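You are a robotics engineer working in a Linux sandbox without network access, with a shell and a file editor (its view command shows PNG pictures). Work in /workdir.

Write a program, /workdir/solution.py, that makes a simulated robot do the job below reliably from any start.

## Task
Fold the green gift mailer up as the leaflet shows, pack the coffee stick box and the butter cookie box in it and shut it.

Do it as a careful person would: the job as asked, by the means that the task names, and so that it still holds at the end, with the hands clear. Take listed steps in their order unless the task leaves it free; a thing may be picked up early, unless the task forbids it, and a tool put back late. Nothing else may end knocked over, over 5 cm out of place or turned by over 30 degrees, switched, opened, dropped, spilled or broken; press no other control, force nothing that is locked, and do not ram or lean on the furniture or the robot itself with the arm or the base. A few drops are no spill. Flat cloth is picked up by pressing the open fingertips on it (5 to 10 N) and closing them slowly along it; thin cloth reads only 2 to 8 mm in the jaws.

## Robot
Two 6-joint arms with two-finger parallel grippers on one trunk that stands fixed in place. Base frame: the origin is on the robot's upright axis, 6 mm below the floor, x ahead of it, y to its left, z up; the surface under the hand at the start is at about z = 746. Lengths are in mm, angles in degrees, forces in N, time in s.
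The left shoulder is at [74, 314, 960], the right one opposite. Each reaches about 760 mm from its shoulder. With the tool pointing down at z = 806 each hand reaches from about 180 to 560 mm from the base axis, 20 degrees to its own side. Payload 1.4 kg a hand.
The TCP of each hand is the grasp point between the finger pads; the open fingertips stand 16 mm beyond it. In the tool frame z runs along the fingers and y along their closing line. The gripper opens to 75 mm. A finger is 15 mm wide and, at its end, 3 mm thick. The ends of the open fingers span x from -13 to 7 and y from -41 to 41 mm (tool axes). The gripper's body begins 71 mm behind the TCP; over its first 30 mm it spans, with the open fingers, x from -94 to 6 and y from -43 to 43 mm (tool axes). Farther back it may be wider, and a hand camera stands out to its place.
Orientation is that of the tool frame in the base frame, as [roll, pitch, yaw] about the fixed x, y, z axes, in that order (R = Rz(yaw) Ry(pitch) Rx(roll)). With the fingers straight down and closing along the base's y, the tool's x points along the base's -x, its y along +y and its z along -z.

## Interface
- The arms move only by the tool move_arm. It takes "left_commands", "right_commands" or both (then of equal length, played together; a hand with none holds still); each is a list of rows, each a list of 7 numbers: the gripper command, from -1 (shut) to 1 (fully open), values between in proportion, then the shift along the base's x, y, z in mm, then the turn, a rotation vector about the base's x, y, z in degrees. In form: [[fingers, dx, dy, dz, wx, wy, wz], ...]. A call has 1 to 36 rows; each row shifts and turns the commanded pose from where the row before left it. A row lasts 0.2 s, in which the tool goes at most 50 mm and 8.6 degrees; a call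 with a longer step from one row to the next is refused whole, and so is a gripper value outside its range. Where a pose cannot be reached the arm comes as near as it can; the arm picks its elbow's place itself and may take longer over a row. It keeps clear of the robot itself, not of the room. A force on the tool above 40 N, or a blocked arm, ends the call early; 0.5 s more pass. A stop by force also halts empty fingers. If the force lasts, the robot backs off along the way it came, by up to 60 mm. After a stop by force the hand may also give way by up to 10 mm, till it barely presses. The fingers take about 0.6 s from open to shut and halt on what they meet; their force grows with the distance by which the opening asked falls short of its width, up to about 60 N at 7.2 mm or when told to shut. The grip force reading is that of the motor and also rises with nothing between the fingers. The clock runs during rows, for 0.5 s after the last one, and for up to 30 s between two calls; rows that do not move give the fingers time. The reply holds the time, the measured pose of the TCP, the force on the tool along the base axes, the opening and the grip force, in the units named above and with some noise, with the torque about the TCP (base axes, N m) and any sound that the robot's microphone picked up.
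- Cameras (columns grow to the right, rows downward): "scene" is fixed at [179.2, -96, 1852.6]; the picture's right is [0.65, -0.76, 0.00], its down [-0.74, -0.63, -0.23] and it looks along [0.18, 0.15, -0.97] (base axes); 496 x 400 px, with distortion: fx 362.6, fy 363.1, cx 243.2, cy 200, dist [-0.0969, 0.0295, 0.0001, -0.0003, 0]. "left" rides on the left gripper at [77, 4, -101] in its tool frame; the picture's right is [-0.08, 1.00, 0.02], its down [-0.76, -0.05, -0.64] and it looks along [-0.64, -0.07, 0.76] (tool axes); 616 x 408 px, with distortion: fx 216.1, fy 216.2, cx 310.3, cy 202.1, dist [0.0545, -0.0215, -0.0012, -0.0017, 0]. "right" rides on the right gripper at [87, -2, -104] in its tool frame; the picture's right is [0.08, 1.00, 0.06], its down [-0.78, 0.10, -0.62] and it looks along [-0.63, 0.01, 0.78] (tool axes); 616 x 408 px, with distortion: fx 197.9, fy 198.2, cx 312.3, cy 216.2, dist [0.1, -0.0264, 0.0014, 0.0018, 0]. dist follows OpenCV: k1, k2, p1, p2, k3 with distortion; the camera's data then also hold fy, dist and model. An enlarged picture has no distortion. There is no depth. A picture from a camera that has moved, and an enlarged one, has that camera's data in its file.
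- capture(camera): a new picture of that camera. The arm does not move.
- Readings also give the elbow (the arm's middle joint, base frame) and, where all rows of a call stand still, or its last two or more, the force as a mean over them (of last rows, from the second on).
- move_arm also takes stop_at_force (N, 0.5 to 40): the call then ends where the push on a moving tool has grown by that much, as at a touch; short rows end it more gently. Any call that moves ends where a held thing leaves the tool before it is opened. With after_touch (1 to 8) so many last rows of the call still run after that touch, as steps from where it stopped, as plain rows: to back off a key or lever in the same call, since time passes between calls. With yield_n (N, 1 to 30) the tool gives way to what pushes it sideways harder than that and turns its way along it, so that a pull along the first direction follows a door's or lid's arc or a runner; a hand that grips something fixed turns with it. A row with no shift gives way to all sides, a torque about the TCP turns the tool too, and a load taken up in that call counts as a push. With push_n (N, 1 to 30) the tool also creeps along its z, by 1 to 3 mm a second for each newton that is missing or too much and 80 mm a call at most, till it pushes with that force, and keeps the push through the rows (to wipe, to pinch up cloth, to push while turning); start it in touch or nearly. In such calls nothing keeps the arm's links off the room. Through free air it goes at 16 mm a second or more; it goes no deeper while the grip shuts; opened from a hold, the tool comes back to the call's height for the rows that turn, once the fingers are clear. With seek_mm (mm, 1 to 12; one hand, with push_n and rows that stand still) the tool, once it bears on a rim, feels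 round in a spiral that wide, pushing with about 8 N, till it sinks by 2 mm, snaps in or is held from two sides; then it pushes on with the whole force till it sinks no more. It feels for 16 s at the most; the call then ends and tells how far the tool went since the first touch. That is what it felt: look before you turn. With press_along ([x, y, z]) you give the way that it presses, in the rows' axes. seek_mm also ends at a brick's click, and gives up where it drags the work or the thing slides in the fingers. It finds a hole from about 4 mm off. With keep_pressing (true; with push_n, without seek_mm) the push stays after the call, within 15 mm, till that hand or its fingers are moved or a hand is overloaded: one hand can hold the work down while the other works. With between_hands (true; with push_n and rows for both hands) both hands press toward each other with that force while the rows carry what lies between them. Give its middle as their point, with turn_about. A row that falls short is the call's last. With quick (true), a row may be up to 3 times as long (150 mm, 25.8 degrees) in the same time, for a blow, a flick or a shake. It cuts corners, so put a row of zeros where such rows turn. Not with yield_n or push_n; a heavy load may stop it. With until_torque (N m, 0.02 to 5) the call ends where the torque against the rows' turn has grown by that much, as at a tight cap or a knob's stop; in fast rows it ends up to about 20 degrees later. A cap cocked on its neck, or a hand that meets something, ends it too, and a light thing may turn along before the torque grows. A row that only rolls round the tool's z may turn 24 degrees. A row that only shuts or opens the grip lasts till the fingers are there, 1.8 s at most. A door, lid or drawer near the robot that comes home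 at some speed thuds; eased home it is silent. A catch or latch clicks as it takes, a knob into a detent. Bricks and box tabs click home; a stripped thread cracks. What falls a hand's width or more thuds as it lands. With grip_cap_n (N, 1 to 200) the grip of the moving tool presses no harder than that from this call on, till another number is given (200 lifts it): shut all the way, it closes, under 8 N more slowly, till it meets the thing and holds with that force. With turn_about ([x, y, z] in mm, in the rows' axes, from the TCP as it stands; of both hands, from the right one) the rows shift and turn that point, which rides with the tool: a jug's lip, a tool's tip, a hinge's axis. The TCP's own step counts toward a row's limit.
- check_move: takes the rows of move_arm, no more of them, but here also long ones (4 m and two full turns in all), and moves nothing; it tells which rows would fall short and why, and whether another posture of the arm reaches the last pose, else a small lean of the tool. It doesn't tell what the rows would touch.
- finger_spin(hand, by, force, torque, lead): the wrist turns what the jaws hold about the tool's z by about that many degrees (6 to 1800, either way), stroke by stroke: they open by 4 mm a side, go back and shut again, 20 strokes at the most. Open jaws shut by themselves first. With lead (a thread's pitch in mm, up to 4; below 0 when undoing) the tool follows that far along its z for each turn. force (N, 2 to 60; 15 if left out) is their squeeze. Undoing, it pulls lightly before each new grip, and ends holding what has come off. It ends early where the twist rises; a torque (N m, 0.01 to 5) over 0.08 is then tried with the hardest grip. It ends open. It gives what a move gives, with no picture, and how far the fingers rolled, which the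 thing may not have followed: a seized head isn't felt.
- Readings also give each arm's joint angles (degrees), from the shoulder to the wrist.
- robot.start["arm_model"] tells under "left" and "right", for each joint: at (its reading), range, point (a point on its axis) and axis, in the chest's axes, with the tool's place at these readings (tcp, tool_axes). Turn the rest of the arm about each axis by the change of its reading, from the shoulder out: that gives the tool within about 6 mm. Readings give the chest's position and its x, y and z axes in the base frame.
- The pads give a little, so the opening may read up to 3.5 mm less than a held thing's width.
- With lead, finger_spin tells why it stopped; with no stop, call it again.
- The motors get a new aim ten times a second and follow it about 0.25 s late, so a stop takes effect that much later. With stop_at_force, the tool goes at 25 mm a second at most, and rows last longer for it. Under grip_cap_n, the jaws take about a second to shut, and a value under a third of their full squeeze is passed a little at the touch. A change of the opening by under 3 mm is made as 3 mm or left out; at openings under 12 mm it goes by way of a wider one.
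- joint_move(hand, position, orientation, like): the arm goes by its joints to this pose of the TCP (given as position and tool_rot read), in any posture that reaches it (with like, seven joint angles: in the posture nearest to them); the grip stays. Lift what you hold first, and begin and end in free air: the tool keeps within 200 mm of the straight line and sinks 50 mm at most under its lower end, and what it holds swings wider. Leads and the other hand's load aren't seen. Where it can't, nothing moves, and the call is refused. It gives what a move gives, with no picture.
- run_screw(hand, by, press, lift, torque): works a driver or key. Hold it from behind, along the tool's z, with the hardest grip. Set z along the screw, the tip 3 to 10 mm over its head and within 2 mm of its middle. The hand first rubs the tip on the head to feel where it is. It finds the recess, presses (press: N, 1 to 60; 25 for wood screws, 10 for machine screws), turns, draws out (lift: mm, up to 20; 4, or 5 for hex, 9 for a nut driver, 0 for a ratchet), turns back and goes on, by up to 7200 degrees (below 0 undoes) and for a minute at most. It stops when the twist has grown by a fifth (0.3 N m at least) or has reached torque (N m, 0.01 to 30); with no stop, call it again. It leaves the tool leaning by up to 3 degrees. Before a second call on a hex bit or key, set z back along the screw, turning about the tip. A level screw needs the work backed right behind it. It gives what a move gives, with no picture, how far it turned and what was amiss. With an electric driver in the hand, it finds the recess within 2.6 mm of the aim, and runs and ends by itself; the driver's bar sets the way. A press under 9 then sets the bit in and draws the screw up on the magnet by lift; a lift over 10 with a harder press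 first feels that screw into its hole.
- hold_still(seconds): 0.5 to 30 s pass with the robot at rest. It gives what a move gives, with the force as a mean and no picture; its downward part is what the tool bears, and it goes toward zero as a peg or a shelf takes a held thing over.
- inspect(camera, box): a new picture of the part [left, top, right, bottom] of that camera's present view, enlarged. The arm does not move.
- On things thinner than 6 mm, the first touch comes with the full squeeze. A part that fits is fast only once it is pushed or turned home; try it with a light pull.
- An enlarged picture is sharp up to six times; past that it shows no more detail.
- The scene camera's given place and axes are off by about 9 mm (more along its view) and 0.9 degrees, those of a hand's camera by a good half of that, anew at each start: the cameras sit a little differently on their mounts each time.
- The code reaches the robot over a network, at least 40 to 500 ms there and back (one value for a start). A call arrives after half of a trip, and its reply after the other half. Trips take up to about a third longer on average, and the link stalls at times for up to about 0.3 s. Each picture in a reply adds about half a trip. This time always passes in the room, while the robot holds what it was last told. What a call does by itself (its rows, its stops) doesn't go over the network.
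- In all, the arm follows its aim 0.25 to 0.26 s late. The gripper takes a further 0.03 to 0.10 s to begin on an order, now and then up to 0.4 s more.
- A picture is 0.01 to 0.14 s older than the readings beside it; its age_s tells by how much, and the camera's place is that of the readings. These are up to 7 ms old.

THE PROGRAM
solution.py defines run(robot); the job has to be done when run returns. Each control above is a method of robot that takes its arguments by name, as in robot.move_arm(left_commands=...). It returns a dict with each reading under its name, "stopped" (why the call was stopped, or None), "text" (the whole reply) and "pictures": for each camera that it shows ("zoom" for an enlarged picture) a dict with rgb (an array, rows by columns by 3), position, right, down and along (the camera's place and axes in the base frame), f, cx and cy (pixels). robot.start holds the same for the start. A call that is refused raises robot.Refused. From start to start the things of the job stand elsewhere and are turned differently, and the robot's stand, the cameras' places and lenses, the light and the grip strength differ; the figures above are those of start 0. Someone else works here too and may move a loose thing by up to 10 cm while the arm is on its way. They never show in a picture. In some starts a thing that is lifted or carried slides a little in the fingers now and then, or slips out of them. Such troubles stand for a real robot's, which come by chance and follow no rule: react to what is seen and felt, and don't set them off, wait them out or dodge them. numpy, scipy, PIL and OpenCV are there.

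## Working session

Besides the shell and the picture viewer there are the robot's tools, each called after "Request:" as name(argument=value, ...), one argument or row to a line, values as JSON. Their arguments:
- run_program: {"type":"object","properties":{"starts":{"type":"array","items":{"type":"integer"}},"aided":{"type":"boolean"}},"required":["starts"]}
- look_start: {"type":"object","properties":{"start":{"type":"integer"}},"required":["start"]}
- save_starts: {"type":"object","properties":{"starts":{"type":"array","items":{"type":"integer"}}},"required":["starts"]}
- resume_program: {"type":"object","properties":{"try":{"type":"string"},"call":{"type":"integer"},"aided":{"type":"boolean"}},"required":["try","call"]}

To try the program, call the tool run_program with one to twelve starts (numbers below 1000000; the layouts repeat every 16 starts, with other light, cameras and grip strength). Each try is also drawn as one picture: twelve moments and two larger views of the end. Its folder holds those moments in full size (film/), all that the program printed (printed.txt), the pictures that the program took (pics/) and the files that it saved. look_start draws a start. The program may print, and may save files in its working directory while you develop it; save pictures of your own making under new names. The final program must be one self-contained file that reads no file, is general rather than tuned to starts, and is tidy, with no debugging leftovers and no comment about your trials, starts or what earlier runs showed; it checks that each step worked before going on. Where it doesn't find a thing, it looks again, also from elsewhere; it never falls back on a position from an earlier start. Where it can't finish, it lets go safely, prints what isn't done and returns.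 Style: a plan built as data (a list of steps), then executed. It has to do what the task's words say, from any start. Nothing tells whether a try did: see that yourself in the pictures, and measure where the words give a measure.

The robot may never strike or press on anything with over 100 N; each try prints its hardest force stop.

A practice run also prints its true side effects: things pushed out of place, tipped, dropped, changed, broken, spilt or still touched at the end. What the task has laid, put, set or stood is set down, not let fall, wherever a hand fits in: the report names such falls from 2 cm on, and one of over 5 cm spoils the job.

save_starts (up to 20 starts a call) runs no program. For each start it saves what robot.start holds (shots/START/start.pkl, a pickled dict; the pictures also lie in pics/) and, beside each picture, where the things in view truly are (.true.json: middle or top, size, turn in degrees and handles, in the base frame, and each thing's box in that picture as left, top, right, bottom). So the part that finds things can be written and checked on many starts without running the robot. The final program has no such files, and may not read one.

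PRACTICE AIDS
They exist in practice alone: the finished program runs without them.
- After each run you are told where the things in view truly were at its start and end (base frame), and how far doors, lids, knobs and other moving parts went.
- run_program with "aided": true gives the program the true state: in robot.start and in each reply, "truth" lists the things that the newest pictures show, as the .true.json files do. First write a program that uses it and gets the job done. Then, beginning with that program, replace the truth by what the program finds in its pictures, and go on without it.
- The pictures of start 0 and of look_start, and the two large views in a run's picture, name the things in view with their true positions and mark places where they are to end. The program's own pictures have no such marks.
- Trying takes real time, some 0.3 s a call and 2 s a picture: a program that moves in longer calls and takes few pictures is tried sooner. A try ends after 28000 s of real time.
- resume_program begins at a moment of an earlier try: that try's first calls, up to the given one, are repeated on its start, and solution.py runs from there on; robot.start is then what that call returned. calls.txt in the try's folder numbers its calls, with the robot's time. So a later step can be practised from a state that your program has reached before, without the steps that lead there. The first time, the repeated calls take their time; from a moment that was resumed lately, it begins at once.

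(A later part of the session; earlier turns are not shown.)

```bash
cd /workdir && cat dev/fold.py
```

```text
# ---------------------------------------------------------------- handling the mailer

CORNER = vec(6, 0, 16)
PRESS, HOLD, DRAG = 15.0, 18.0, 10.0
UPRIGHT_LID = 240
DOUBLE_WALL = {"outer": 90.0, "top": 82.0, "inner": 98.0, "front ear": 90.0, "back ear": 90.0}


def attitude(camera, lean=0.0, toward=X, tilt=0.0):
    """Tool axes: fingers down, the hand's top leaning toward its camera and then tilted toward another side."""
    return turn(cross(Z, toward) * tilt) @ turn(cross(Z, camera) * lean) @ axes(-Z, camera)


def finger(R, toward, gap):
    """The end of the finger that stands on the given side, in the tool frame."""
    return CORNER + np.sign(R[:, 1] @ toward) * (gap / 2 + 1.1) * Y


def springs_to(angle):
    """Where a crease comes to rest once it has been folded so far."""
    return 0.56 * (angle - 8)


class Hinge:
    """Polar places about a crease: `out` points along the panel at no angle, `up` the way that it folds."""

    def __init__(self, origin, out, up):
        self.origin, self.out, self.up = np.asarray(origin, float), out, up

    def along(self, angle):
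        return cos(angle) * self.out + sin(angle) * self.up

    def ahead(self, angle):
        return self.along(angle + 90)

    def point(self, angle, radius, behind=HALF):
        return self.origin + radius * self.along(angle) - behind * self.ahead(angle)


class Hands:
    """What the hands can do with the mailer. Places and forces are given in the mailer's frame."""

    def __init__(self, robot):
        self.body, self.place = Body(robot), pose(p=BEFORE)
        self.angles, self.unsure = dict.fromkeys(CREASES, 0.0), {}
        self.holding, self.pinched = {}, {}

    def at(self, point, R, gap=None, force=(0, 0, 0), tip=CORNER):
        T = self.place @ pose(R, np.asarray(point, float) - R @ tip)
        return Station(T, gap, self.place[:3, :3] @ np.asarray(force, float), tip)

    def tip(self, side, tip=CORNER):
        return apply(inv(self.place) @ self.body.arms[side].tool, tip)

    def hinge(self, name, x=0.0, y=0.0):
        """The crease of a panel as it now lies, at the place along it that the flat blank has at x or y."""
        panel = PANELS[name]
        T = frames(np.eye(4), self.angles)[panel.parent]
        return Hinge(apply(T, panel.pivot + (x, y, 0)), T[:3, :3] @ cross(Z, panel.axis), T[:3, 2])

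    def move(self, side, stations, speed=20.0, **options):
        self.body.move(speed, **options, **{side: stations})

    def reach(self, side, station, height):
        """Takes a free hand over the given height to a station."""
        self.body.travel(self.place[2, 3] + height, **{side: station})
        self.body.settle(side)

    def aside(self, *sides, height=100, shift=(0, 0, 0)):
        """Takes hands to where they look at the mailer from its sides."""
        self.body.travel(self.place[2, 3] + height, **{
            side: self.at((vec(-25, 215, 120) + shift) * (1, sign(side), 1), attitude(-X, 8, sign(side) * Y, 33), 0) for side in sides})

    def look(self):
        """Measures where the mailer lies, and the creases that may have changed, with all cameras that are free."""
        free = [side for side in SIDES if side not in self.holding and side not in self.pinched]
        for shift in ((0, 0, 0), (-30, 50, 50), (20, 90, 20)):
            if free:
                self.aside(*free, shift=shift)
            outline = corners_of(frames(self.place, self.angles))
            views = [self.body.view(camera, None if any(shift) else outline).find_card(self.place[:3, 3])
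                     for camera in ("scene", *free)]
            for far in (False, True):
                sighting = Sighting(views, self.place, self.angles)
                share = sighting.measure(self.unsure, far)
                judge(self, sighting, share)  # dev
                if share > 0.42:
                    self.place, self.angles, self.unsure = sighting.place, sighting.angles, {}
                    return
        raise Trouble("the mailer cannot be made out")

    def hold(self, side, point, height, R=None):
        """Presses the mailer onto the table, the hand tilted out of the other one's way."""
        point, R = vec(*point, HALF)[:3], attitude(-X, 0, sign(side) * Y, 36) if R is None else R
        self.reach(side, self.at(point + 7 * Z, R, 0, tip=TIP), height)
        self.holding[side] = self.at(point - 2 * Z, R, 0, -HOLD * Z, TIP)
        self.move(side, [self.at(point - 2 * Z, R, tip=TIP), self.holding[side]], 5)

    def push(self, side, station, speed):
        """Moves a hand that pushes on the mailer. If the other one holds it down, that one leans against the push."""
        held = self.holding.get(other(side))
        brace = {other(side): [Station(held.T, None, held.push[:3] - vec(0.6, 0.6, 0) * station.push[:3])]} if held else {}
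        self.body.move(speed, **{side: [station]}, **brace)

    def let_go(self, *sides, gap=None, rise=30):
        """Ends the hands' push, opens them and draws them back along their fingers."""
        tools = {side: self.body.arms[side].tool for side in sides}
        for side in sides:
            self.holding.pop(side, None)
            self.pinched.pop(side, None)
        self.body.move(**{side: [Station(T)] for side, T in tools.items()})
        self.body.move(12, **{side: [Station(T, gap), Station(T @ pose(p=-Z * rise))] for side, T in tools.items()})

    def follow(self, side, path, speed=9.0, more=0.5):
        """Pushes along a path of (point, axes, opening, tip, way, expected force), harder where the hand lags."""
        arm = self.body.arms[side]
        for point, R, gap, tip, way, force, *besides in path:
            for _ in range(3):
                self.push(side, self.at(point, R, gap, max(force + more, 0) * way + sum(besides), tip), speed)
                push = self.place[:3, :3] @ way
                lag = (point - self.tip(side, tip)) @ way
                say('  fol', point, self.tip(side, tip) - point, force + more, arm.opening)
                more = float(np.clip(more + 0.7 * lag / (push @ arm.compliance() @ push), -3, 4))
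                if lag < 6 or more == 4:
                    break
        return more

    def pinch(self, side, panel, grip, height, approach=45, thickness=2 * HALF):
        """Takes a panel by its faces. `grip` is the tool's pose on the flat blank."""
        T = frames(self.place, self.angles)[panel] @ grip
        self.reach(side, Station(T @ pose(p=-approach * Z), 30), height)
        self.move(side, [Station(T, 30)], 15)
        self.body.settle(side)
        self.move(side, [Station(T, 0)] * 3, squeeze=60)
        self.body.wait(0.5)
        self.pinched[side] = (panel, grip)
        say('   pinched', self.body.arms[side].opening)
        if not 0.27 * thickness < self.body.arms[side].opening < thickness + 3:
            raise Trouble(f"the {side} hand missed the {panel}")

    def pinching(self, side, angles, press=0.0, on=(0, 0)):
        """The station of a pinching hand for these angles, as it presses a point of the floor onto the table."""
        panel, grip = self.pinched[side]
        T = frames(self.place, angles)[panel] @ grip
        return Station(T, 0, -press * Z, apply(inv(T) @ self.place, (*on, 0)))

    def bend(self, side, goals, press, on):
        """Takes the pinched panel along as creases turn to their goals."""
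        count = max(math.ceil(sum(abs(goal - self.angles[name]) for name, goal in goals.items()) / 6), 1)
        path = [self.pinching(side, {n: a + (goals.get(n, a) - a) * k / count for n, a in self.angles.items()}, press, on)
                for k in range(count + 1)]
        self.move(side, path[:1])
        self.body.play({side: path[1:]}, 36)
        self.angles.update(goals)

    def slide(self, way):
        """Presses on the flat blank with both hands and takes it along a list of poses."""
        def spot(side, place):
            return apply(place, (10, sign(side) * 185, HALF))

        def station(side, place, rise, force=(0, 0, 0)):
            inward = self.body.arms[side].inward(spot(side, place))
            R = attitude(sign(side) * Y, 5, unit(inward), np.interp(np.linalg.norm(inward), (380, 600), (0, 38)))
            return Station(pose(R, spot(side, place) + rise * Z - R @ CORNER), 0, force, CORNER)

        self.body.travel(self.place[2, 3] + 70, **{side: station(side, self.place, 10) for side in SIDES})
        self.body.settle(*SIDES, within=2)
        self.holding = {side: station(side, self.place, -2, -DRAG * Z) for side in SIDES}
        self.body.move(5, **{side: [station(side, self.place, -2), self.holding[side]] for side in SIDES})
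        more = {side: np.zeros(3) for side in SIDES}
        for place in way[1:] + way[-1:] * 4:
            stations = {}
            for side in SIDES:
                lag = (spot(side, place) - apply(self.body.arms[side].tool, CORNER)) * (1, 1, 0)
                pull = 0.4 * DRAG * lag / max(np.linalg.norm(lag), 10)
                stations[side] = [station(side, place, -2, pull + more[side] - DRAG * Z)]
            self.body.move(16, **stations)
            lags = {side: (spot(side, place) - apply(self.body.arms[side].tool, CORNER)) * (1, 1, 0) for side in SIDES}
            more = {side: np.clip(more[side] + 0.07 * lags[side], -3, 3) for side in SIDES}
            if place is way[-1] and max(np.linalg.norm(lag) for lag in lags.values()) < 4:
                break
        self.place = way[-1]
        self.let_go(*SIDES)

    def pry(self, side, hinge, length, rest, camera, lean, tilt, height):
        """Lifts a panel with one hand: one finger presses beside the crease, the other takes the cut edge along."""
        span = length * cos(rest) + HALF * sin(rest)
        gap = min(WIDE, span + 20)
        heel = hinge.origin + (span + 3.4 - gap) * hinge.out + HALF * Z

        def station(angle, rise, press=0.0, share=0.0, asked=gap, width=gap):
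            R = attitude(camera, lean, -hinge.out, angle)
            tip = finger(R, -hinge.out, width)
            return Station(self.at(heel + rise * Z, R, tip=tip).T, asked, -press * Z, tip * vec(1, 1 - 2 * share, 1))

        self.reach(side, station(-4.5, 8), height)
        self.move(side, [station(-4.5, 0), station(-3.5, -1, PRESS, 0.25)], 4)
        self.move(side, [station(-3.5, -1, PRESS, 0.15, span - 6, gap - 5)] * 2, squeeze=10)
        self.body.wait(0.5)
        say('  caught', self.body.arms[side].opening - span, *[self.tip(side, finger(attitude(camera, lean), w * hinge.out, self.body.arms[side].opening)) - heel for w in (-1, 1)])
        peek(self, 'caught', side)  # dev
        self.body.play({side: [station(a, -1, PRESS, -0.1, span - 6, gap - 5 - a / 10) for a in np.linspace(1, tilt, 9)]}, 36)
        say('  tilted', self.body.arms[side].opening - span, *[self.tip(side, finger(attitude(camera, lean), w * hinge.out, self.body.arms[side].opening)) - heel for w in (-1, 1)])
        peek(self, 'tilted', side)  # dev
        self.move(side, [station(tilt, -1, 5), station(tilt, 0), station(tilt - 10, 15)])

    def fold_over(self, side, hinge, length, rest, camera, lean, tilt, most, wait, height):
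        """Gets the shut fingers behind a raised edge and folds its panel nearly flat, so that it springs back upright."""
        R = attitude(camera, lean, hinge.out, tilt)
        tip = finger(R, -hinge.out, 2.2)

        def place(angle, back=0.0):
            point = hinge.point(angle, length) + back * hinge.out - 15 * hinge.along(max(angle, 79.5 - tilt))
            return vec(*point[:2], max(point[2], 2))

        self.reach(side, self.at(place(rest, 9 + 15 * sin(10 + tilt)), R, 0, tip=tip), height)
        self.follow(side, [(place(a), R, 0, tip, hinge.ahead(a), most * (a - rest) / (165 - rest))
                           for a in np.linspace(rest, 165, 11)])
        self.push(side, self.at(place(170), R, force=-(most + 2) * Z, tip=tip), 9)
        self.body.wait(wait)
        peek(self, 'over', side)  # dev
        self.move(side, [self.at(place(165), R, tip=tip)])
        self.move(side, [self.at(place(a), R, tip=tip) for a in (145, 125, 105, 85, 70)], 12)
        self.let_go(side, rise=45)
        self.aside(side)
        self.let_go(other(side), rise=45)

    def roll_front_ear(self, side):
        """Rolls the hand with a pinched front ear, so far that the ear springs back to a right angle."""
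        s, ear = sign(side), f"{side} front ear"
        wall, arm, on = self.angles["front"], self.body.arms[side], (-50, s * 55)

        def possible(grip, angle):
            return arm.reaches(frames(self.place, {"front": 84, ear: angle})[ear] @ grip)

        grips = [tip_at((-54 - 28, s * (85 + 38), 0), X, way * Y) for way in (-s, s)]
        grip = grips[0] if possible(grips[0], self.angles[ear]) else grips[1]
        most = max(angle for angle in range(42, 163, 4) if possible(grip, angle))
        self.pinch(side, ear, grip, 80)
        self.bend(side, {"front": 80}, 8, on)
        self.bend(side, {ear: most}, 8, on)
        self.body.wait(3)
        self.bend(side, {ear: 0.58 * most}, 8, on)
        self.bend(side, {"front": min(wall, 88)}, 4, on)
        self.let_go(side, gap=30, rise=55)

    def raise_back(self, last):
        """Raises the back wall hand over hand by its standing ears. The hand `last` is left holding it."""
        for side, lean, goal in ((last, 24, 27), (other(last), 19, 60), (last, 20, 87)):
            s, ear, lean = sign(side), f"{side} back ear", lean - self.angles["back"]
            if self.angles["back"] < goal - 5:
                self.pinch(side, ear, tip_at((54 + 28, s * (85 + 30), 0), vec(sin(lean), -s * cos(lean), 0), -X, (-3, 0, 5)), 90)
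                self.bend(side, {ear: 70}, 6, (45, s * 70))
                if other(side) in self.pinched:
                    self.let_go(other(side), gap=30, rise=60)
                self.bend(side, {"back": goal}, 8, (45, s * 70))
                self.unsure = {"back": (goal - 15, goal + 8), "lid": (-3, 9)}
                self.look()
                self.pinched[side] = (ear, inv(frames(self.place, self.angles)[ear]) @ self.body.arms[side].aim)

    def curl(self, side):
        """Curls a side flap up and over the ears with one finger. The other hand rocks the mailer to let it in."""
        s = sign(side)
        outer = Hinge((-15, s * 88, 0), s * Y, Z)

        def step(wall, curl, tilt, gap, overlap=17):
            whole = wall + curl
            crease = outer.point(wall, 63.2, 0) + 6.9 * outer.along(wall + curl / 2)
            point = crease + 60 * outer.along(whole) - 2.5 * outer.ahead(whole) - overlap * outer.along(max(whole, 79.5 - tilt))
            R = attitude(-X, 24, s * Y, tilt)
            return vec(*point[:2], max(point[2], 2)), R, gap, finger(R, -s * Y, gap), outer.ahead(min(whole, 180)), whole / 80

        holder, on = other(side), (20, -s * 50)
        level = self.pinching(holder, self.angles)
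        self.move(holder, [level, Station(about(apply(self.place, (0, -s * 89.5, -HALF)), self.place[:3, 0], s * 6.5) @ level.T)], 10)
        point, R, _, tip = step(7, 8, 40, 0)[:4]
        self.reach(side, self.at(point + 25 * s * Y, R, 0, tip=tip), 90)
        more = self.follow(side, [step(7, 8, 40, 0)])
        peek(self, 'rocked', side)  # dev
        self.move(holder, [level, self.pinching(holder, self.angles, 10, on)], 10)
        path = [step(7 + 73 * k, 8 + 67 * k, 40, np.interp(k, (0.3, 0.6), (0, 74)), 17 + 5 * min(3 * k, 1))
                for k in np.linspace(0.1, 1, 8)]
        path += [step(*row) for row in ((85, 80, 40, 66, 21), (90, 80, 35, 51, 20), (90, 92, 25, 50, 19), (90, 105, 15, 49, 18),
                                        (90, 120, 5, 46, 17), (90, 135, 0, 40, 16), (90, 150, 0, 32, 15))]
        self.follow(side, path, 12, more)
        peek(self, 'curled', side)  # dev

    def seat(self, side):
        """Squeezes the double wall, and lets the fingers slide down it till both its tabs have clicked into their slots."""
        s, arm = sign(side), self.body.arms[side]

        def pinch(width, tilt, squeeze, press):
            R = attitude(-X, 21, s * Y, tilt)
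            self.move(side, [self.at((-10, s * 90.6, 18), R, 0, -press * Z, finger(R, s * Y, width))] * 2, 6, squeeze=squeeze)
            say('  seat', width, tilt, squeeze, press, arm.opening, self.tip(side))

        self.body.clicks = 0
        for tilt in (4, 8, 10, 10):
            pinch(20, tilt, 60, 2)
            if arm.opening < 11:
                break
        if not 6 < arm.opening < 13:
            raise Trouble(f"the {side} side wall did not roll over")
        for squeeze, press in ((60, 2), (15, 8), (15, 16), (11, 18), (20, 20)):
            if self.body.clicks < 2:
                pinch(10, 0, squeeze, press)
        pinch(10, 0, 60, 4)
        self.angles.update({f"{side} {name}": angle for name, angle in DOUBLE_WALL.items()}, front=90.0, back=90.0)
        self.pinched[side] = ("floor", inv(self.place) @ arm.aim)
        return self.body.clicks >= 2

    def hold_tuck(self, side):
        s = sign(side)
        self.pinch(side, "tuck", tip_at((248, s * 25, 0), (-cos(40), -s * sin(40), 0), s * Y), UPRIGHT_LID, 55)
        self.bend(side, {}, 6, (50, s * 10))

    def swing_wing(self, side, most):
        """Swings a wing of the upright lid round with one finger, pinches it toward the lid and lets it spring back."""
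        s, wing = sign(side), self.hinge(f"{side} wing", x=170)
        R, rest = attitude(-s * Y, -45), self.angles[f"{side} wing"]

        def step(angle):
            gap = float(np.interp(angle, (120, 145), (50, 31)))
            return wing.point(angle, 37, 2.5), R, gap, finger(R, -X, gap), wing.ahead(angle), min((angle - rest) / 12, 2.6)

        point, _, gap, tip = step(rest - 22)[:4]
        self.reach(side, self.at((point[0], s * 155, point[2]), R, gap, tip=tip), 110)
        self.move(side, [self.at(point, R, tip=tip)])
        self.follow(side, [step(angle) for angle in spaced(rest, 145, 20)], 12)
        gap = 3 + 37 * sin(most)
        self.move(side, [self.at(wing.point(180, 37 * -cos(most), -2.6), R, gap, tip=finger(R, X, gap))] * 3, 8, squeeze=60)
        self.body.wait(1)
        self.move(side, [self.at(step(angle)[0], R, 50, tip=tip) for angle in (120, 90, 60)]
                  + [self.at((25, s * 155, point[2]), R, tip=tip)], 15)

    def roll_tuck(self, side):
        """Rolls the hand with the pinched tuck flap as far as the wrist goes."""
        arm = self.body.arms[side]
        most = max(a for a in range(50, 100, 2) if arm.reaches(self.pinching(side, {**self.angles, "tuck": a}).T))
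        self.bend(side, {"tuck": most}, 0, (54, 0))
        self.body.wait(3)
        self.bend(side, {"tuck": springs_to(most)}, 0, (54, 0))
        self.let_go(side, gap=30, rise=55)

    def draw_lid(self, side):
        """One finger draws the lid down by its tuck flap and steers that in, while the other comes to press the lid home."""
        s, rest = sign(side), vec(self.angles["lid"], self.angles["tuck"])

        def spot(panel, x, lid, tuck):
            return apply(frames(np.eye(4), {**self.angles, "lid": lid, "tuck": tuck})[panel], (x, s * 15, -2.5))

        def draw(lid, tuck):
            R, point = attitude(s * Y, 40), spot("tuck", 256, lid, tuck)
            ways = np.degrees([spot("tuck", 256, lid + 1, tuck) - point, spot("tuck", 256, lid, tuck + 1) - point])
            moments = (260, 190) * np.clip(((lid, tuck) - rest) / 35, 0, 1)
            return point, R, 50, np.linalg.pinv(ways) @ moments, finger(R, -X, 50)

        def press(lid, tilt, gap, tucking):
            R = attitude(s * Y, 40, -X, tilt)
            return spot("lid", 172, lid, 0), R, gap, finger(R, X, gap), vec(-cos(lid), 0, -sin(lid)), 4, tucking * X

        self.reach(side, self.at(*draw(rest[0], rest[1] - 15)), UPRIGHT_LID - 15)
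        more = np.zeros(3)
        for row in (rest, rest + (11, 4), rest + (22, 8), (33, rest[1] + 15), (37, 68), (40, 82), (43, 96), (47, 108), (51, 115)):
            point, R, gap, force, tip = draw(*row)
            for _ in range(3):
                self.push(side, self.at(point, R, gap, force + more, tip), 12)
                lag = (point - self.tip(side, tip)) * (1, 0, 1)
                say('  draw', vec(*row), -lag, force, more)
                more = np.clip(more + lag * (0.1, 0, 0.2), -3, 3)
                if np.linalg.norm(lag) < 5:
                    break
        more = self.follow(side, [press(lid, lid - 50, 50, 5.5) for lid in (54, 58, 62, 66)], 12)
        peek(self, 'tucked', side)  # dev
        self.follow(side, [press(*row) for row in ((70, 12, 56, 2), (75, 2, 62, 0), (81, -6, 68, 0), (87, -10, 72, 0),
                                                   (92, -10, 72, 0))], 12, more)
        self.let_go(side, rise=40)
```

```bash
cd /workdir && cat dev/calib.py dev/devtools.py
```

```text
# ---------------------------------------------------------------- finding the blank and calibrating on it

BEFORE = vec(420, 0, 744)
LOW, HIGH = vec(0, -780, 0), vec(960, 780, 0)


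def best_cover(votes, outlines, cell, yaws):
    """Where on a map from above flat outlines cover the most votes, with none in a rim round them, and how well (1 at best)."""
    middle = (np.vstack(outlines).min(0) + np.vstack(outlines).max(0)) / 2
    radius = int(np.linalg.norm(np.vstack(outlines) - middle, axis=1).max() / cell) + 5
    votes, best = np.pad(votes.astype(np.float32), radius), (None, -np.inf)
    for yaw in yaws:
        T = pose(turn(Z * yaw)) @ pose(p=-middle)
        shape = np.zeros((2 * radius + 1,) * 2, np.uint8)
        for outline in outlines:
            fill(shape, apply(T, outline)[:, 1::-1] / cell + radius)
        template = (2.0 * shape - cv2.dilate(shape, disc(4))).astype(np.float32)
        _, score, _, (column, row) = cv2.minMaxLoc(cv2.matchTemplate(votes, template / np.abs(template).sum(), cv2.TM_CCORR))
        if score > best[1]:
            best = (pose(p=LOW + cell * vec(row, column, 0)) @ T, score)
    return best


def spot_blank(view):
    """The flat blank's rough pose in one picture, and how well it fits."""
    card, valid = view.from_above(view.find_card(BEFORE).card, BEFORE[2], LOW, HIGH, 5)
    place, score = best_cover((2.0 * card - 1) * valid, [panel.outline for panel in PANELS.values()], 5, range(-180, 180, 4))
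    return pose(p=BEFORE * Z) @ place, score


def fit_to_blank(view, place):
    """Corrects a view's place by the flat blank that it shows. Gives the share of edges that fit, and the certainty."""
    sighting = Sighting([view.find_card(place[:3, 3])], place, {})
    sighting.search({}, False)
    view.place = place @ inv(sighting.place) @ view.place
    return fit_camera(view, frames(place, {}), [15, 15, 15, 4, 4, 4])


def find_fingertip(view, tip, root):
    """The pixel of the dark finger's end near `tip`; `root` is a pixel farther up that finger."""
    length = np.linalg.norm(tip - root)
    ahead = (tip - root) / length
    across = vec(-ahead[1], ahead[0])
    a, b = np.meshgrid(np.arange(-1.2 * length, 0.9 * length, 0.5), np.arange(-length, length, 0.5), indexing="ij")
    light = sample(view.smooth, tip + a[..., None] * ahead + b[..., None] * across)[..., 1]
    dark = light < (np.percentile(light, 3) + np.median(light)) / 2
    count, labels, stats, _ = cv2.connectedComponentsWithStats(dark.astype(np.uint8))
    if count < 2:
        return None
    finger = labels == 1 + stats[1:, cv2.CC_STAT_AREA].argmax()
    end = a[finger].max()
    if end > 0.8 * length or not finger[0].any():
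        return None
    return tip + end * ahead + b[finger & (a > end - 0.1 * length)].mean() * across


def place_eye(body, side, whole):
    """The camera's place on the hand, from where it sees the open fingertips, if they stand before something plain."""
    arm = body.arms[side]
    tips = np.array([(5.6, s * (arm.opening / 2 + 1.1), 15.6) for s in (1, -1)])
    around = [(u, v) for u in (-16, 0, 16) for v in (-18, -10)] + [(-20, 5), (20, 5)]
    light = sample(whole.smooth, whole.lens(apply(inv(arm.eye), tips))[:, None] + around)[..., 1]
    if (light.min(1) < np.maximum(0.75 * light.max(1), 55)).any():
        return None
    view = body.view(side, apply(arm.tool, tips))
    view.place = arm.eye
    found = [find_fingertip(view, a, b) for a, b in zip(view.project(tips), view.project(tips - 22 * Z))]
    if any(pixel is None for pixel in found):
        return None
    rays = view.rays(found) @ arm.eye[:3, :3].T
    flat = [np.eye(3) - np.outer(unit(ray), unit(ray)) for ray in rays]
    place = np.linalg.solve(sum(flat), sum(F @ tip for F, tip in zip(flat, tips)))
    if np.linalg.norm(flat[0] @ (tips[0] - place)) > 1.5 or np.linalg.norm(place - arm.eye[:3, 3]) > 18:
        return None
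    return place


def parked(body, side):
    """The resting place at which an arm hides the least of the work from the scene camera."""
    def shown(T):
        view = copy.copy(body.cameras["scene"])
        view.block(body.arms[side].pieces(T), 5)
        return view.from_above(view.blocked, BEFORE[2], BEFORE - 200, BEFORE + 250, 10)[1].mean() - T[0, 3] / 3000

    return Station(max((tip_at((x, sign(side) * 480, 930)) for x in (250, 400)), key=shown))


def overlooking(side, forward):
    """High over the table, with the fingers turned forward by so many degrees."""
    return Station(tip_at((290 + forward, sign(side) * 190, 950), vec(sin(forward), 0, -cos(forward))), WIDE)


def looking_poses(arm, place, count):
    """Poses over the blank, with the camera toward it, that differ as much as possible in what they tell."""
    rng, poses = np.random.default_rng(1), []
    outline = apply(place, np.vstack([panel.points[panel.cut] for panel in PANELS.values()]))
    hand = np.vstack(hand_pieces(WIDE) + CAMERA_PIECES + [block((-75, 0), (-35, 35), (-260,))])
    for _ in range(2500):
        point = apply(place, (rng.uniform(-110, 130), sign(arm.side) * rng.uniform(-40, 170), rng.uniform(60, 130)))
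        R = turn((rng.uniform(-45, 45), rng.uniform(-40, 35), 0)) @ turn(Z * rng.uniform(-150, 150))
        T = tip_at(point, R @ -Z, R @ -X)
        q, parts = apply(inv(T @ arm.eye), outline), apply(T, hand)
        shown = (np.abs(q[:, 0]) < 1.2 * q[:, 2]) & (q[:, 1] > -0.85 * q[:, 2]) & (q[:, 1] < 0.3 * q[:, 2])
        if (shown.mean() > 0.55 and parts[:, 2].min() > place[2, 3] + 45 and parts[:, 0].min() > 200
                and apply(inv(place), parts)[:, 0].max() < 260):
            q, miss = arm.chain.solve(T, EASY)
            if miss < 0.5 and (q > arm.chain.low + 10).all() and (q < arm.chain.high - 10).all() and q[2] > 45:
                poses.append((T, q, arm.terms(q) * vec(2, 2, 2, 8, 8, 8)[:, None]))
        if len(poses) == 70:
            break
    chosen, certainty = [], np.diag(arm.SPREAD ** -2)
    for _ in range(min(count, len(poses))):
        T, q, A = poses.pop(int(np.argmax([np.linalg.slogdet(certainty + A.T @ A)[1] for _, _, A in poses])))
        chosen.append((T, q))
        certainty = certainty + A.T @ A
    route, q = [], arm.q
    while chosen:
        T, q = chosen.pop(int(np.argmin([np.linalg.norm(to - q) for _, to in chosen])))
        route.append(T)
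    return route


def calibrate(body, side, place, count):
    """Learns one arm's errors from its camera's pictures of the flat blank. Tells whether most of them agree."""
    arm = body.arms[side]
    arm.sights = []
    for T in looking_poses(arm, place, count):
        body.travel(place[2, 3] + 85, **{side: Station(T, WIDE)})
        body.wait(0.5)
        view = body.view(side)
        expected = view.place
        share, certainty = fit_to_blank(view, place)
        say(' cal', side, share, twist_between(expected @ inv(arm.eye), view.place @ inv(arm.eye)))
        if share > 0.35 and (not arm.sights or np.linalg.norm(twist_between(expected, view.place)) < 30):
            arm.sights.append((view.place, certainty, arm.q, arm.reading))
            arm.learn()
        if len(arm.eyes) < 3:
            arm.eyes += [eye for eye in [place_eye(body, side, view)] if eye is not None]
    if arm.eyes:
        say('eyes', *(np.array(arm.eyes) - arm.eye[:3, 3]))
        arm.eye[:3, 3] = np.median(arm.eyes, 0)
    while arm.sights:
        misfits = arm.learn()
        say('misfits', np.array(misfits))
        if max(misfits) < 9:
            break
        arm.sights.pop(int(np.argmax(misfits)))
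    return len(arm.sights) >= 0.6 * count


# ---------------------------------------------------------------- the table and the two boxes

class Carton:
    """A box to be packed. `tint` tells its colour, given the colour's share of the table's."""

    def __init__(self, name, size, tint):
        self.name, self.size, self.tint = name, vec(*size), tint
        self.place, self.packed = None, False

    def corners(self, place, margin=0.0):
        return apply(place, block((-1, 1), (-1, 1), (-1, 1)) * (self.size / 2 + vec(margin, margin, 0)))

    def rim(self, place):
        return apply(place, block(np.linspace(-1, 1, 7), (-1, 1), (0,)) * self.size / 2)

    def grips(self):
        """Poses of the tool, in the box's frame, that take it across its width; the best come first."""
        return [pose(R, (6 - self.size[2] / 2) * Z - R @ CORNER) for lean in (10, 20, 0, 30, 40) for way in (1, -1)
                for R in [attitude(way * X, lean)]]

    def votes(self, view):
        around = cv2.morphologyEx(view.smooth, cv2.MORPH_CLOSE, np.ones((101, 101)))
        share = (view.smooth + 3) / (around + 3)
        mask = self.tint(share[..., 0], share[..., 1], share[..., 2]).astype(np.uint8)
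        mask = cv2.morphologyEx(mask & ~cv2.dilate(view.card, disc(1)), cv2.MORPH_CLOSE, disc(2))
        return (2.0 * mask - 1) * (1 - view.blocked) * (around[..., 0] > 0.6 * view.white[0])

    def outline_fit(self, views, place):
        """For each of the box's four sides, how well the pictures show an edge there with nothing beyond it (up to 1)."""
        scores, counts = np.zeros(4), np.full(4, 0.5)
        for view in views:
            pixels = view.project(self.corners(place))
            a = cv2.convexHull(pixels.astype(np.float32), returnPoints=False)[:, 0]
            b, share = np.roll(a, -1), np.linspace(0.1, 0.9, 9)[:, None, None]
            a, b = a[a // 2 != b // 2], b[a // 2 != b // 2]
            along = pixels[b] - pixels[a]
            normal = along[:, ::-1] * (1, -1) / (np.linalg.norm(along, axis=1)[:, None] + 1e-6)
            lines = [pixels[a] + share * along + step * normal for step in (-1.3, 1.3, 3.9, 6.5)]
            steps = np.linalg.norm(np.diff([np.log(sample(view.smooth, line) + 12) for line in lines], axis=0), axis=-1)
            seen = view.shows(lines[0]) & view.shows(lines[-1])
            sides = np.where(a // 4 == b // 4, a // 4, 2 + a // 2 % 2)
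            scores += np.bincount(sides, ((steps[0] - steps[1:].max(0)) / (steps.max(0) + 0.06) * seen).sum(0), 4)
            counts += np.bincount(sides, seen.sum(0), 4)
        return scores / counts

    def fit(self, views, place):
        """The pose near the given one at which the box's outline fits the pictures best, and how well its weakest side does."""
        def worth(tried):
            return self.outline_fit(views, tried).sum()

        for shifts in (block((0,), range(-12, 13, 2), range(-8, 9, 2)), block(range(-20, 21), (0,), (0,))):
            place = max((place @ pose(turn(Z * yaw), (x, y, 0)) for x, y, yaw in shifts), key=worth)
        place, _ = climb(worth, place, (2, 1, 0.5))
        return place, self.outline_fit(views, place).min()

    def find(self, views, table):
        """Looks for the box all over a table of the given height."""
        maps = [view.from_above(self.votes(view), table + self.size[2] - 5, LOW, HIGH, 3) for view in views]
        votes = sum(vote * valid for vote, valid in maps) / np.maximum(sum(valid * 1 for _, valid in maps), 1)
        for _ in range(3):
            place, cover = best_cover(votes, [self.corners(np.eye(4), 2)], 3, range(0, 180, 6))
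            cv2.circle(votes, np.round((place[:3, 3] - LOW)[1::-1] / 3).astype(int), 15, 0, -1)
            place, score = self.fit(views, pose(p=Z * (table + self.size[2] / 2)) @ place)
            say('box', self.name, place[:3, 3], heading(place), cover, score)
            if cover > 0.4 and score > 0 and cover + score > 0.85:
                self.place = place
                return True
        return False


def brown(r, g, b):
    return (g < 0.7) & (r < 0.78)


def yellow(r, g, b):
    return (b < 0.8 * r) & (r > 0.74)


class Table:
    """A map of how far each spot of the table lies from its edge and from what else stands on it."""
    CELL = 3.0

    def __init__(self, views, place, cartons):
        self.shape = views[0].from_above(views[0].card, 0, LOW, HIGH, self.CELL)[1].shape
        blank = self.drawn([apply(place, panel.outline) for panel in PANELS.values()])
        ring = cv2.dilate(blank, disc(9)) > cv2.dilate(blank, disc(5))
        bare, rough = np.zeros(self.shape), np.zeros(self.shape)
        for view in views:
            colours, valid = view.from_above(view.smooth, place[2, 3] - HALF, LOW, HIGH, self.CELL)
            colours = cv2.GaussianBlur(np.log(colours + 8), (0, 0), 1)
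            slope = np.hypot(*np.gradient(colours, axis=(0, 1))).mean(2)
            plain = cv2.morphologyEx((valid & (slope < 0.02)).astype(np.uint8), cv2.MORPH_OPEN, disc(3))
            count, labels = cv2.connectedComponents(plain, connectivity=4)
            bright = colours.mean(2) > np.log(view.white + 8).mean() - 0.22
            beside = np.bincount(labels[ring & bright], minlength=count) > 0.06 * ring.sum()
            bare += beside[labels] & (labels > 0)
            rough += valid & (slope >= 0.02)
        loose = blank | self.drawn([carton.corners(carton.place, 6) for carton in cartons])
        free = ((bare > 0) & (2 * bare >= rough)).astype(np.uint8) | loose
        free |= cv2.morphologyEx(free, cv2.MORPH_CLOSE, disc(8)) & cv2.dilate(loose, disc(12))
        self.room = self.distances(free)

    def distances(self, free):
        return self.CELL * (cv2.distanceTransform(free, cv2.DIST_L2, 5) - cv2.distanceTransform(1 - free, cv2.DIST_L2, 5))

    def cells(self, points):
        return (points - LOW)[..., 1::-1] / self.CELL

    def drawn(self, outlines):
        mask = np.zeros(self.shape, np.uint8)
        for outline in outlines:
            fill(mask, self.cells(outline))
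        return mask

    def lack(self, points, wanted, room=None):
        """By how much the worst of these points has less room round it than wanted."""
        return max(0.0, wanted - float(sample(self.room if room is None else room, self.cells(points)[None]).min()))

    def crowding(self, place):
        """How badly the flat blank would overhang the table's edge or meet other things."""
        far = np.vstack([PANELS[name].outline for name in ("tuck", "left wing", "right wing")] + [block((55,), (-225, 225), (0,))])
        return (2 * self.lack(apply(place, far), 6) + 2 * self.lack(apply(place, PANELS["floor"].outline), 6)
                + 0.1 * self.lack(apply(place, block((-125,), (-30,), (0,))), 0))

    def work_place(self, wanted):
        """The pose of the blank, as square and as near to the wanted place as the room round it allows."""
        def worth(tried):
            off = vec(*(tried[:3, 3] - wanted)[:2], heading(tried)) / (14, 22, 4)
            return -self.crowding(tried) - off @ off / 2 - 14 * max(off[0] + abs(off[1]) - 5, 0)

        return max((climb(worth, pose(p=wanted + y * Y), (16, 8, 4, 2)) for y in (0, 60, -60)), key=lambda best: best[1])[0]

    def way(self, place, goal):
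        """Poses, some 15 mm apart, on the clearest of a few curves from one pose of the blank to another."""
        twist = twist_between(place, goal)
        shares = np.linspace(0, 1, 2 + int((np.linalg.norm(twist[:3]) + 2.3 * abs(twist[5])) / 15))
        ways = [[slid(nudged(place, twist * k), 4 * k * (1 - k) * x, 0, 4 * k * (1 - k) * yaw) for k in shares]
                for x in (0, -15, 15, -30) for yaw in (0, -8, 8)]
        return min(ways, key=lambda way: round(max(self.crowding(T) for T in way) / 6))

    def apart_from(self, way, things):
        """A map of the distance from the blank on its way, from where the hands will work on it and from some things."""
        swept = [apply(T, panel.outline) for T in way for panel in PANELS.values()]
        return self.distances(1 - self.drawn(swept + [apply(way[-1], block((-70, 40), (-270, 270), (0,)))] + things))


import pickle, time, base64, zlib, traceback
np.set_printoptions(precision=1,suppress=True,linewidth=200)
_OUT=None; DEV={'truth':{},'n':0,'log':[],'t0':time.time(),'troubles':0,'step':None,'try':0,'pics':{}}
STOP_AT=None; MAX_TROUBLE=2; MAX_TRY={}
def say(*a):
    global _OUT
    if _OUT is None: _OUT=open('out.txt','w')
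    print(f"[{DEV['n']}]",*[round(float(x),2) if isinstance(x,(float,np.floating)) else x for x in a],file=_OUT,flush=True)
STD=('position','tool_rot','contact_force','ft_torque','opening','gripper_force','joint angles','elbow','mean force','axes','z of','time','text','pictures','stopped','truth','taken','enlarged')
class Stop(Exception): pass
class Spy:
    def __init__(s,robot): s._r=robot; s.start=robot.start; s.Refused=robot.Refused
    def __getattr__(s,n):
        f=getattr(s._r,n)
        def g(**k):
            r=f(**k); DEV['n']+=1
            if n not in('inspect','capture'):
                ex={k:v for k,v in r.items() if not k.endswith(STD)}
                if r['stopped'] or ex: say('NOTE',r['stopped'],ex)
                DEV['fresh']=False
            else:
                if not DEV.get('fresh'): DEV['truth']={}
                DEV['fresh']=True
                DEV['truth'].update({t['name'].replace('green gift mailer','').strip():t for t in r.get('truth') or []})
            return r
        return g
SHORT={'front wall':'front','back wall':'back','tuck flap':'tuck','lid':'lid'}
for _s in SIDES: SHORT.update({f'{_s} outer wall':f'{_s} outer',f'{_s} wall top':f'{_s} top',f'{_s} inner wall':f'{_s} inner',f'{_s} lid wing':f'{_s} wing',f'{_s} front ear':f'{_s} front ear',f'{_s} back ear':f'{_s} back ear'})
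def nick(n): return n.replace('left ','L').replace('right ','R').replace('front ear','fe').replace('back ear','be')
def brief(A): return ' '.join(f"{nick(n)}={A[n]:.0f}" for n in CREASES if n in A)
def true_angles(T): return {SHORT[n]:t['now'] for n,t in T.items() if n in SHORT}
def true_place(T):
    m=T['']; P=pose(turn(Z*(m['yaw']+90)),m['centre'])
    A,B=[vec(0,0),vec(4,0)*0],[m['centre'][:2]]*2
    pl=frames(np.eye(4),true_angles(T))
    for n,t in T.items():
        if n in SHORT and all(a in true_angles(T) for a in ancestors(SHORT[n])) and ('outer' in n or n in('front wall','back wall') or 'top' in n or 'inner' in n):
            A.append(apply(pl[SHORT[n]],PANELS[SHORT[n]].pivot)[:2]); B.append(t['pivot'][:2])
    A,B=np.array(A),np.array(B)
    if len(A)>3:
        a,b=A-A.mean(0),B-B.mean(0); h=math.degrees(math.atan2((a[:,0]*b[:,1]-a[:,1]*b[:,0]).sum(),(a*b).sum()))
        R=turn(Z*h); P=pose(R,(*(B.mean(0)-R[:2,:2]@A.mean(0)),m['centre'][2]))
    return P
def anchor(job):
    if '' in DEV['truth']: job.corr=job.place@inv(true_place(DEV['truth']))
def packview(v): return dict(png=cv2.imencode('.png',v.rgb)[1],blocked=np.packbits(v.blocked),white=v.white,**{k:getattr(v,k) for k in('size','f','centre','dist','widest','place')})
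def unpackview(d):
    v=object.__new__(View); v.__dict__.update(d); v.rgb=cv2.imdecode(d['png'],1); v.smooth=cv2.GaussianBlur(v.rgb.astype(np.float32),(0,0),0.7)
    v.blocked=np.unpackbits(d['blocked'])[:v.rgb.shape[0]*v.rgb.shape[1]].reshape(v.rgb.shape[:2]); return v
def record(job,tag,views,*more):
    DEV['log'].append(dict(tag=tag,n=DEV['n'],views=[packview(v) for v in views],truth=dict(DEV['truth']),place=job.place,angles=dict(job.angles),unsure=dict(job.unsure),corr=getattr(job,'corr',None),more=more))
def judge(job,sighting,share):
    vs=[copy.copy(v) for v in sighting.views]
    for v,g in zip(vs,sighting.given): v.place=g
    record(job,'look',vs,sighting.place,dict(sighting.angles),share); T=DEV['truth']; A=true_angles(T)
    err=twist_between(job.corr@true_place(T),sighting.place)[[0,1,2,5]] if '' in T and hasattr(job,'corr') else None
    say('LOOK',share,'moved',twist_between(job.place,sighting.place)[[0,1,5]],'err',err,*([f"tilt {T['']['tilt']}"] if T.get('',{}).get('tilt') else []),
        *[f"{nick(n)} {a:.0f}/{A.get(n,np.nan):.0f}"+('' if n in job.unsure else '!') for n,a in sighting.angles.items() if n in job.unsure or abs(A.get(n,a)-a)>5])
def judge_box(job,c,place,score):
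    t=DEV['truth'].get(c.name); err=None
    if t and hasattr(job,'corr'):
        P=job.corr@pose(turn(Z*t['yaw']),t['centre']); err=np.r_[apply(inv(P),place[:3,3]),(heading(place)-heading(P)+90)%180-90]
    say('BOX',c.name[:6],score,apply(inv(job.place),place[:3,3]),'err',err,t and t.get('tilt'))
def peek(job,tag,*cams):
    vs=[job.body.view(c,corners_of(frames(job.place,{})) if c=='scene' else None) for c in (*cams,'scene')]
    record(job,tag,vs); T=DEV['truth']
    moved=twist_between(job.place,job.corr@true_place(T))[[0,1,2,5]] if '' in T and hasattr(job,'corr') else None
    say('PEEK',tag,'moved',moved,'tilt',T.get('',{}).get('tilt'),brief({n:a for n,a in true_angles(T).items() if abs(a-job.angles[n])>3}))
def troubled(job,trouble):
    say('TROUBLE',trouble); peek(job,'trouble',*SIDES); DEV['troubles']+=1
    if DEV['troubles']>MAX_TROUBLE: raise Stop()
def plain(o):
    if isinstance(o,dict): return {k:plain(v) for k,v in o.items()}
    if isinstance(o,(list,tuple)): return type(o)(plain(v) for v in o)
    if isinstance(o,Spy): return None
    if callable(o) and hasattr(o,'__name__'): return {'__f':o.__name__}
    if isinstance(o,View): return {'__c':'View',**{k:v for k,v in o.__dict__.items() if k not in('rgb','smooth','card','votes')}}
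    if isinstance(o,Table): return {'__c':'Table','shape':o.shape,'free':(o.room>0).astype(np.uint8)}
    if type(o).__name__ in globals() and hasattr(o,'__dict__'): return {'__c':type(o).__name__,**plain(o.__dict__)}
    return o
def unplain(o):
    if isinstance(o,(list,tuple)): return type(o)(unplain(v) for v in o)
    if isinstance(o,dict):
        if '__f' in o: return globals()[o['__f']]
        d={k:unplain(v) for k,v in o.items() if k!='__c'}
        if '__c' in o:
            x=object.__new__(globals()[o['__c']]); x.__dict__.update(d)
            if o['__c']=='Table': x.room=x.distances(x.free)
            return x
        return d
    return o
def keep(job,step):
    k=PLAN.index(step); DEV['try']=DEV['try']+1 if DEV['step']==k else 1; DEV['step']=k
    job.body.wait(0.5); r=job.body.reply
    open(f"ck_{DEV['n']}.pkl",'wb').write(zlib.compress(pickle.dumps(dict(job=plain(job),step=step.name,n=DEV['n'],key=(r['time'],*r['left_position'],*r['right_position'])))))
    say('STEP',k,step.name,'try',DEV['try'],'time',r['time'],'real',round(time.time()-DEV['t0']))
    if (STOP_AT and STOP_AT in step.name) or any(w in step.name and DEV['try']>m for w,m in MAX_TRY.items()): raise Stop()
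def restore(robot):
    r=robot.start; key=np.array((r['time'],*r['left_position'],*r['right_position']))
    d=min((pickle.loads(zlib.decompress(base64.b64decode(c))) for c in CKS),key=lambda d:np.abs((np.array(d['key'])-key)*(.1,1,1,1,1,1,1)).sum())
    job=unplain(d['job']); job.body.robot=robot; job.body.take(r); DEV['n']=d['n']; say('RESUMED',np.array(d['key'])-key)
    return job,[s.name for s in PLAN].index(d['step'])
def patch(job): pass
_print=print
def print(*a,**k):
    if k: _print(*a,**k)
    elif 'Trouble' not in a[0]: say(*[str(x)[:60] for x in a])
def run(robot):
    robot=Spy(robot)
    try:
        job,k=(Job(robot),0) if 'arm_model' in robot.start and robot.start['time']==0 else restore(robot)
        patch(job); execute(job,PLAN[k:])
    except Stop: say('STOPPED')
    except Exception: say(traceback.format_exc())
    say('END real',round(time.time()-DEV['t0']))
    pickle.dump(DEV['log'],open('log.pkl','wb'))
```

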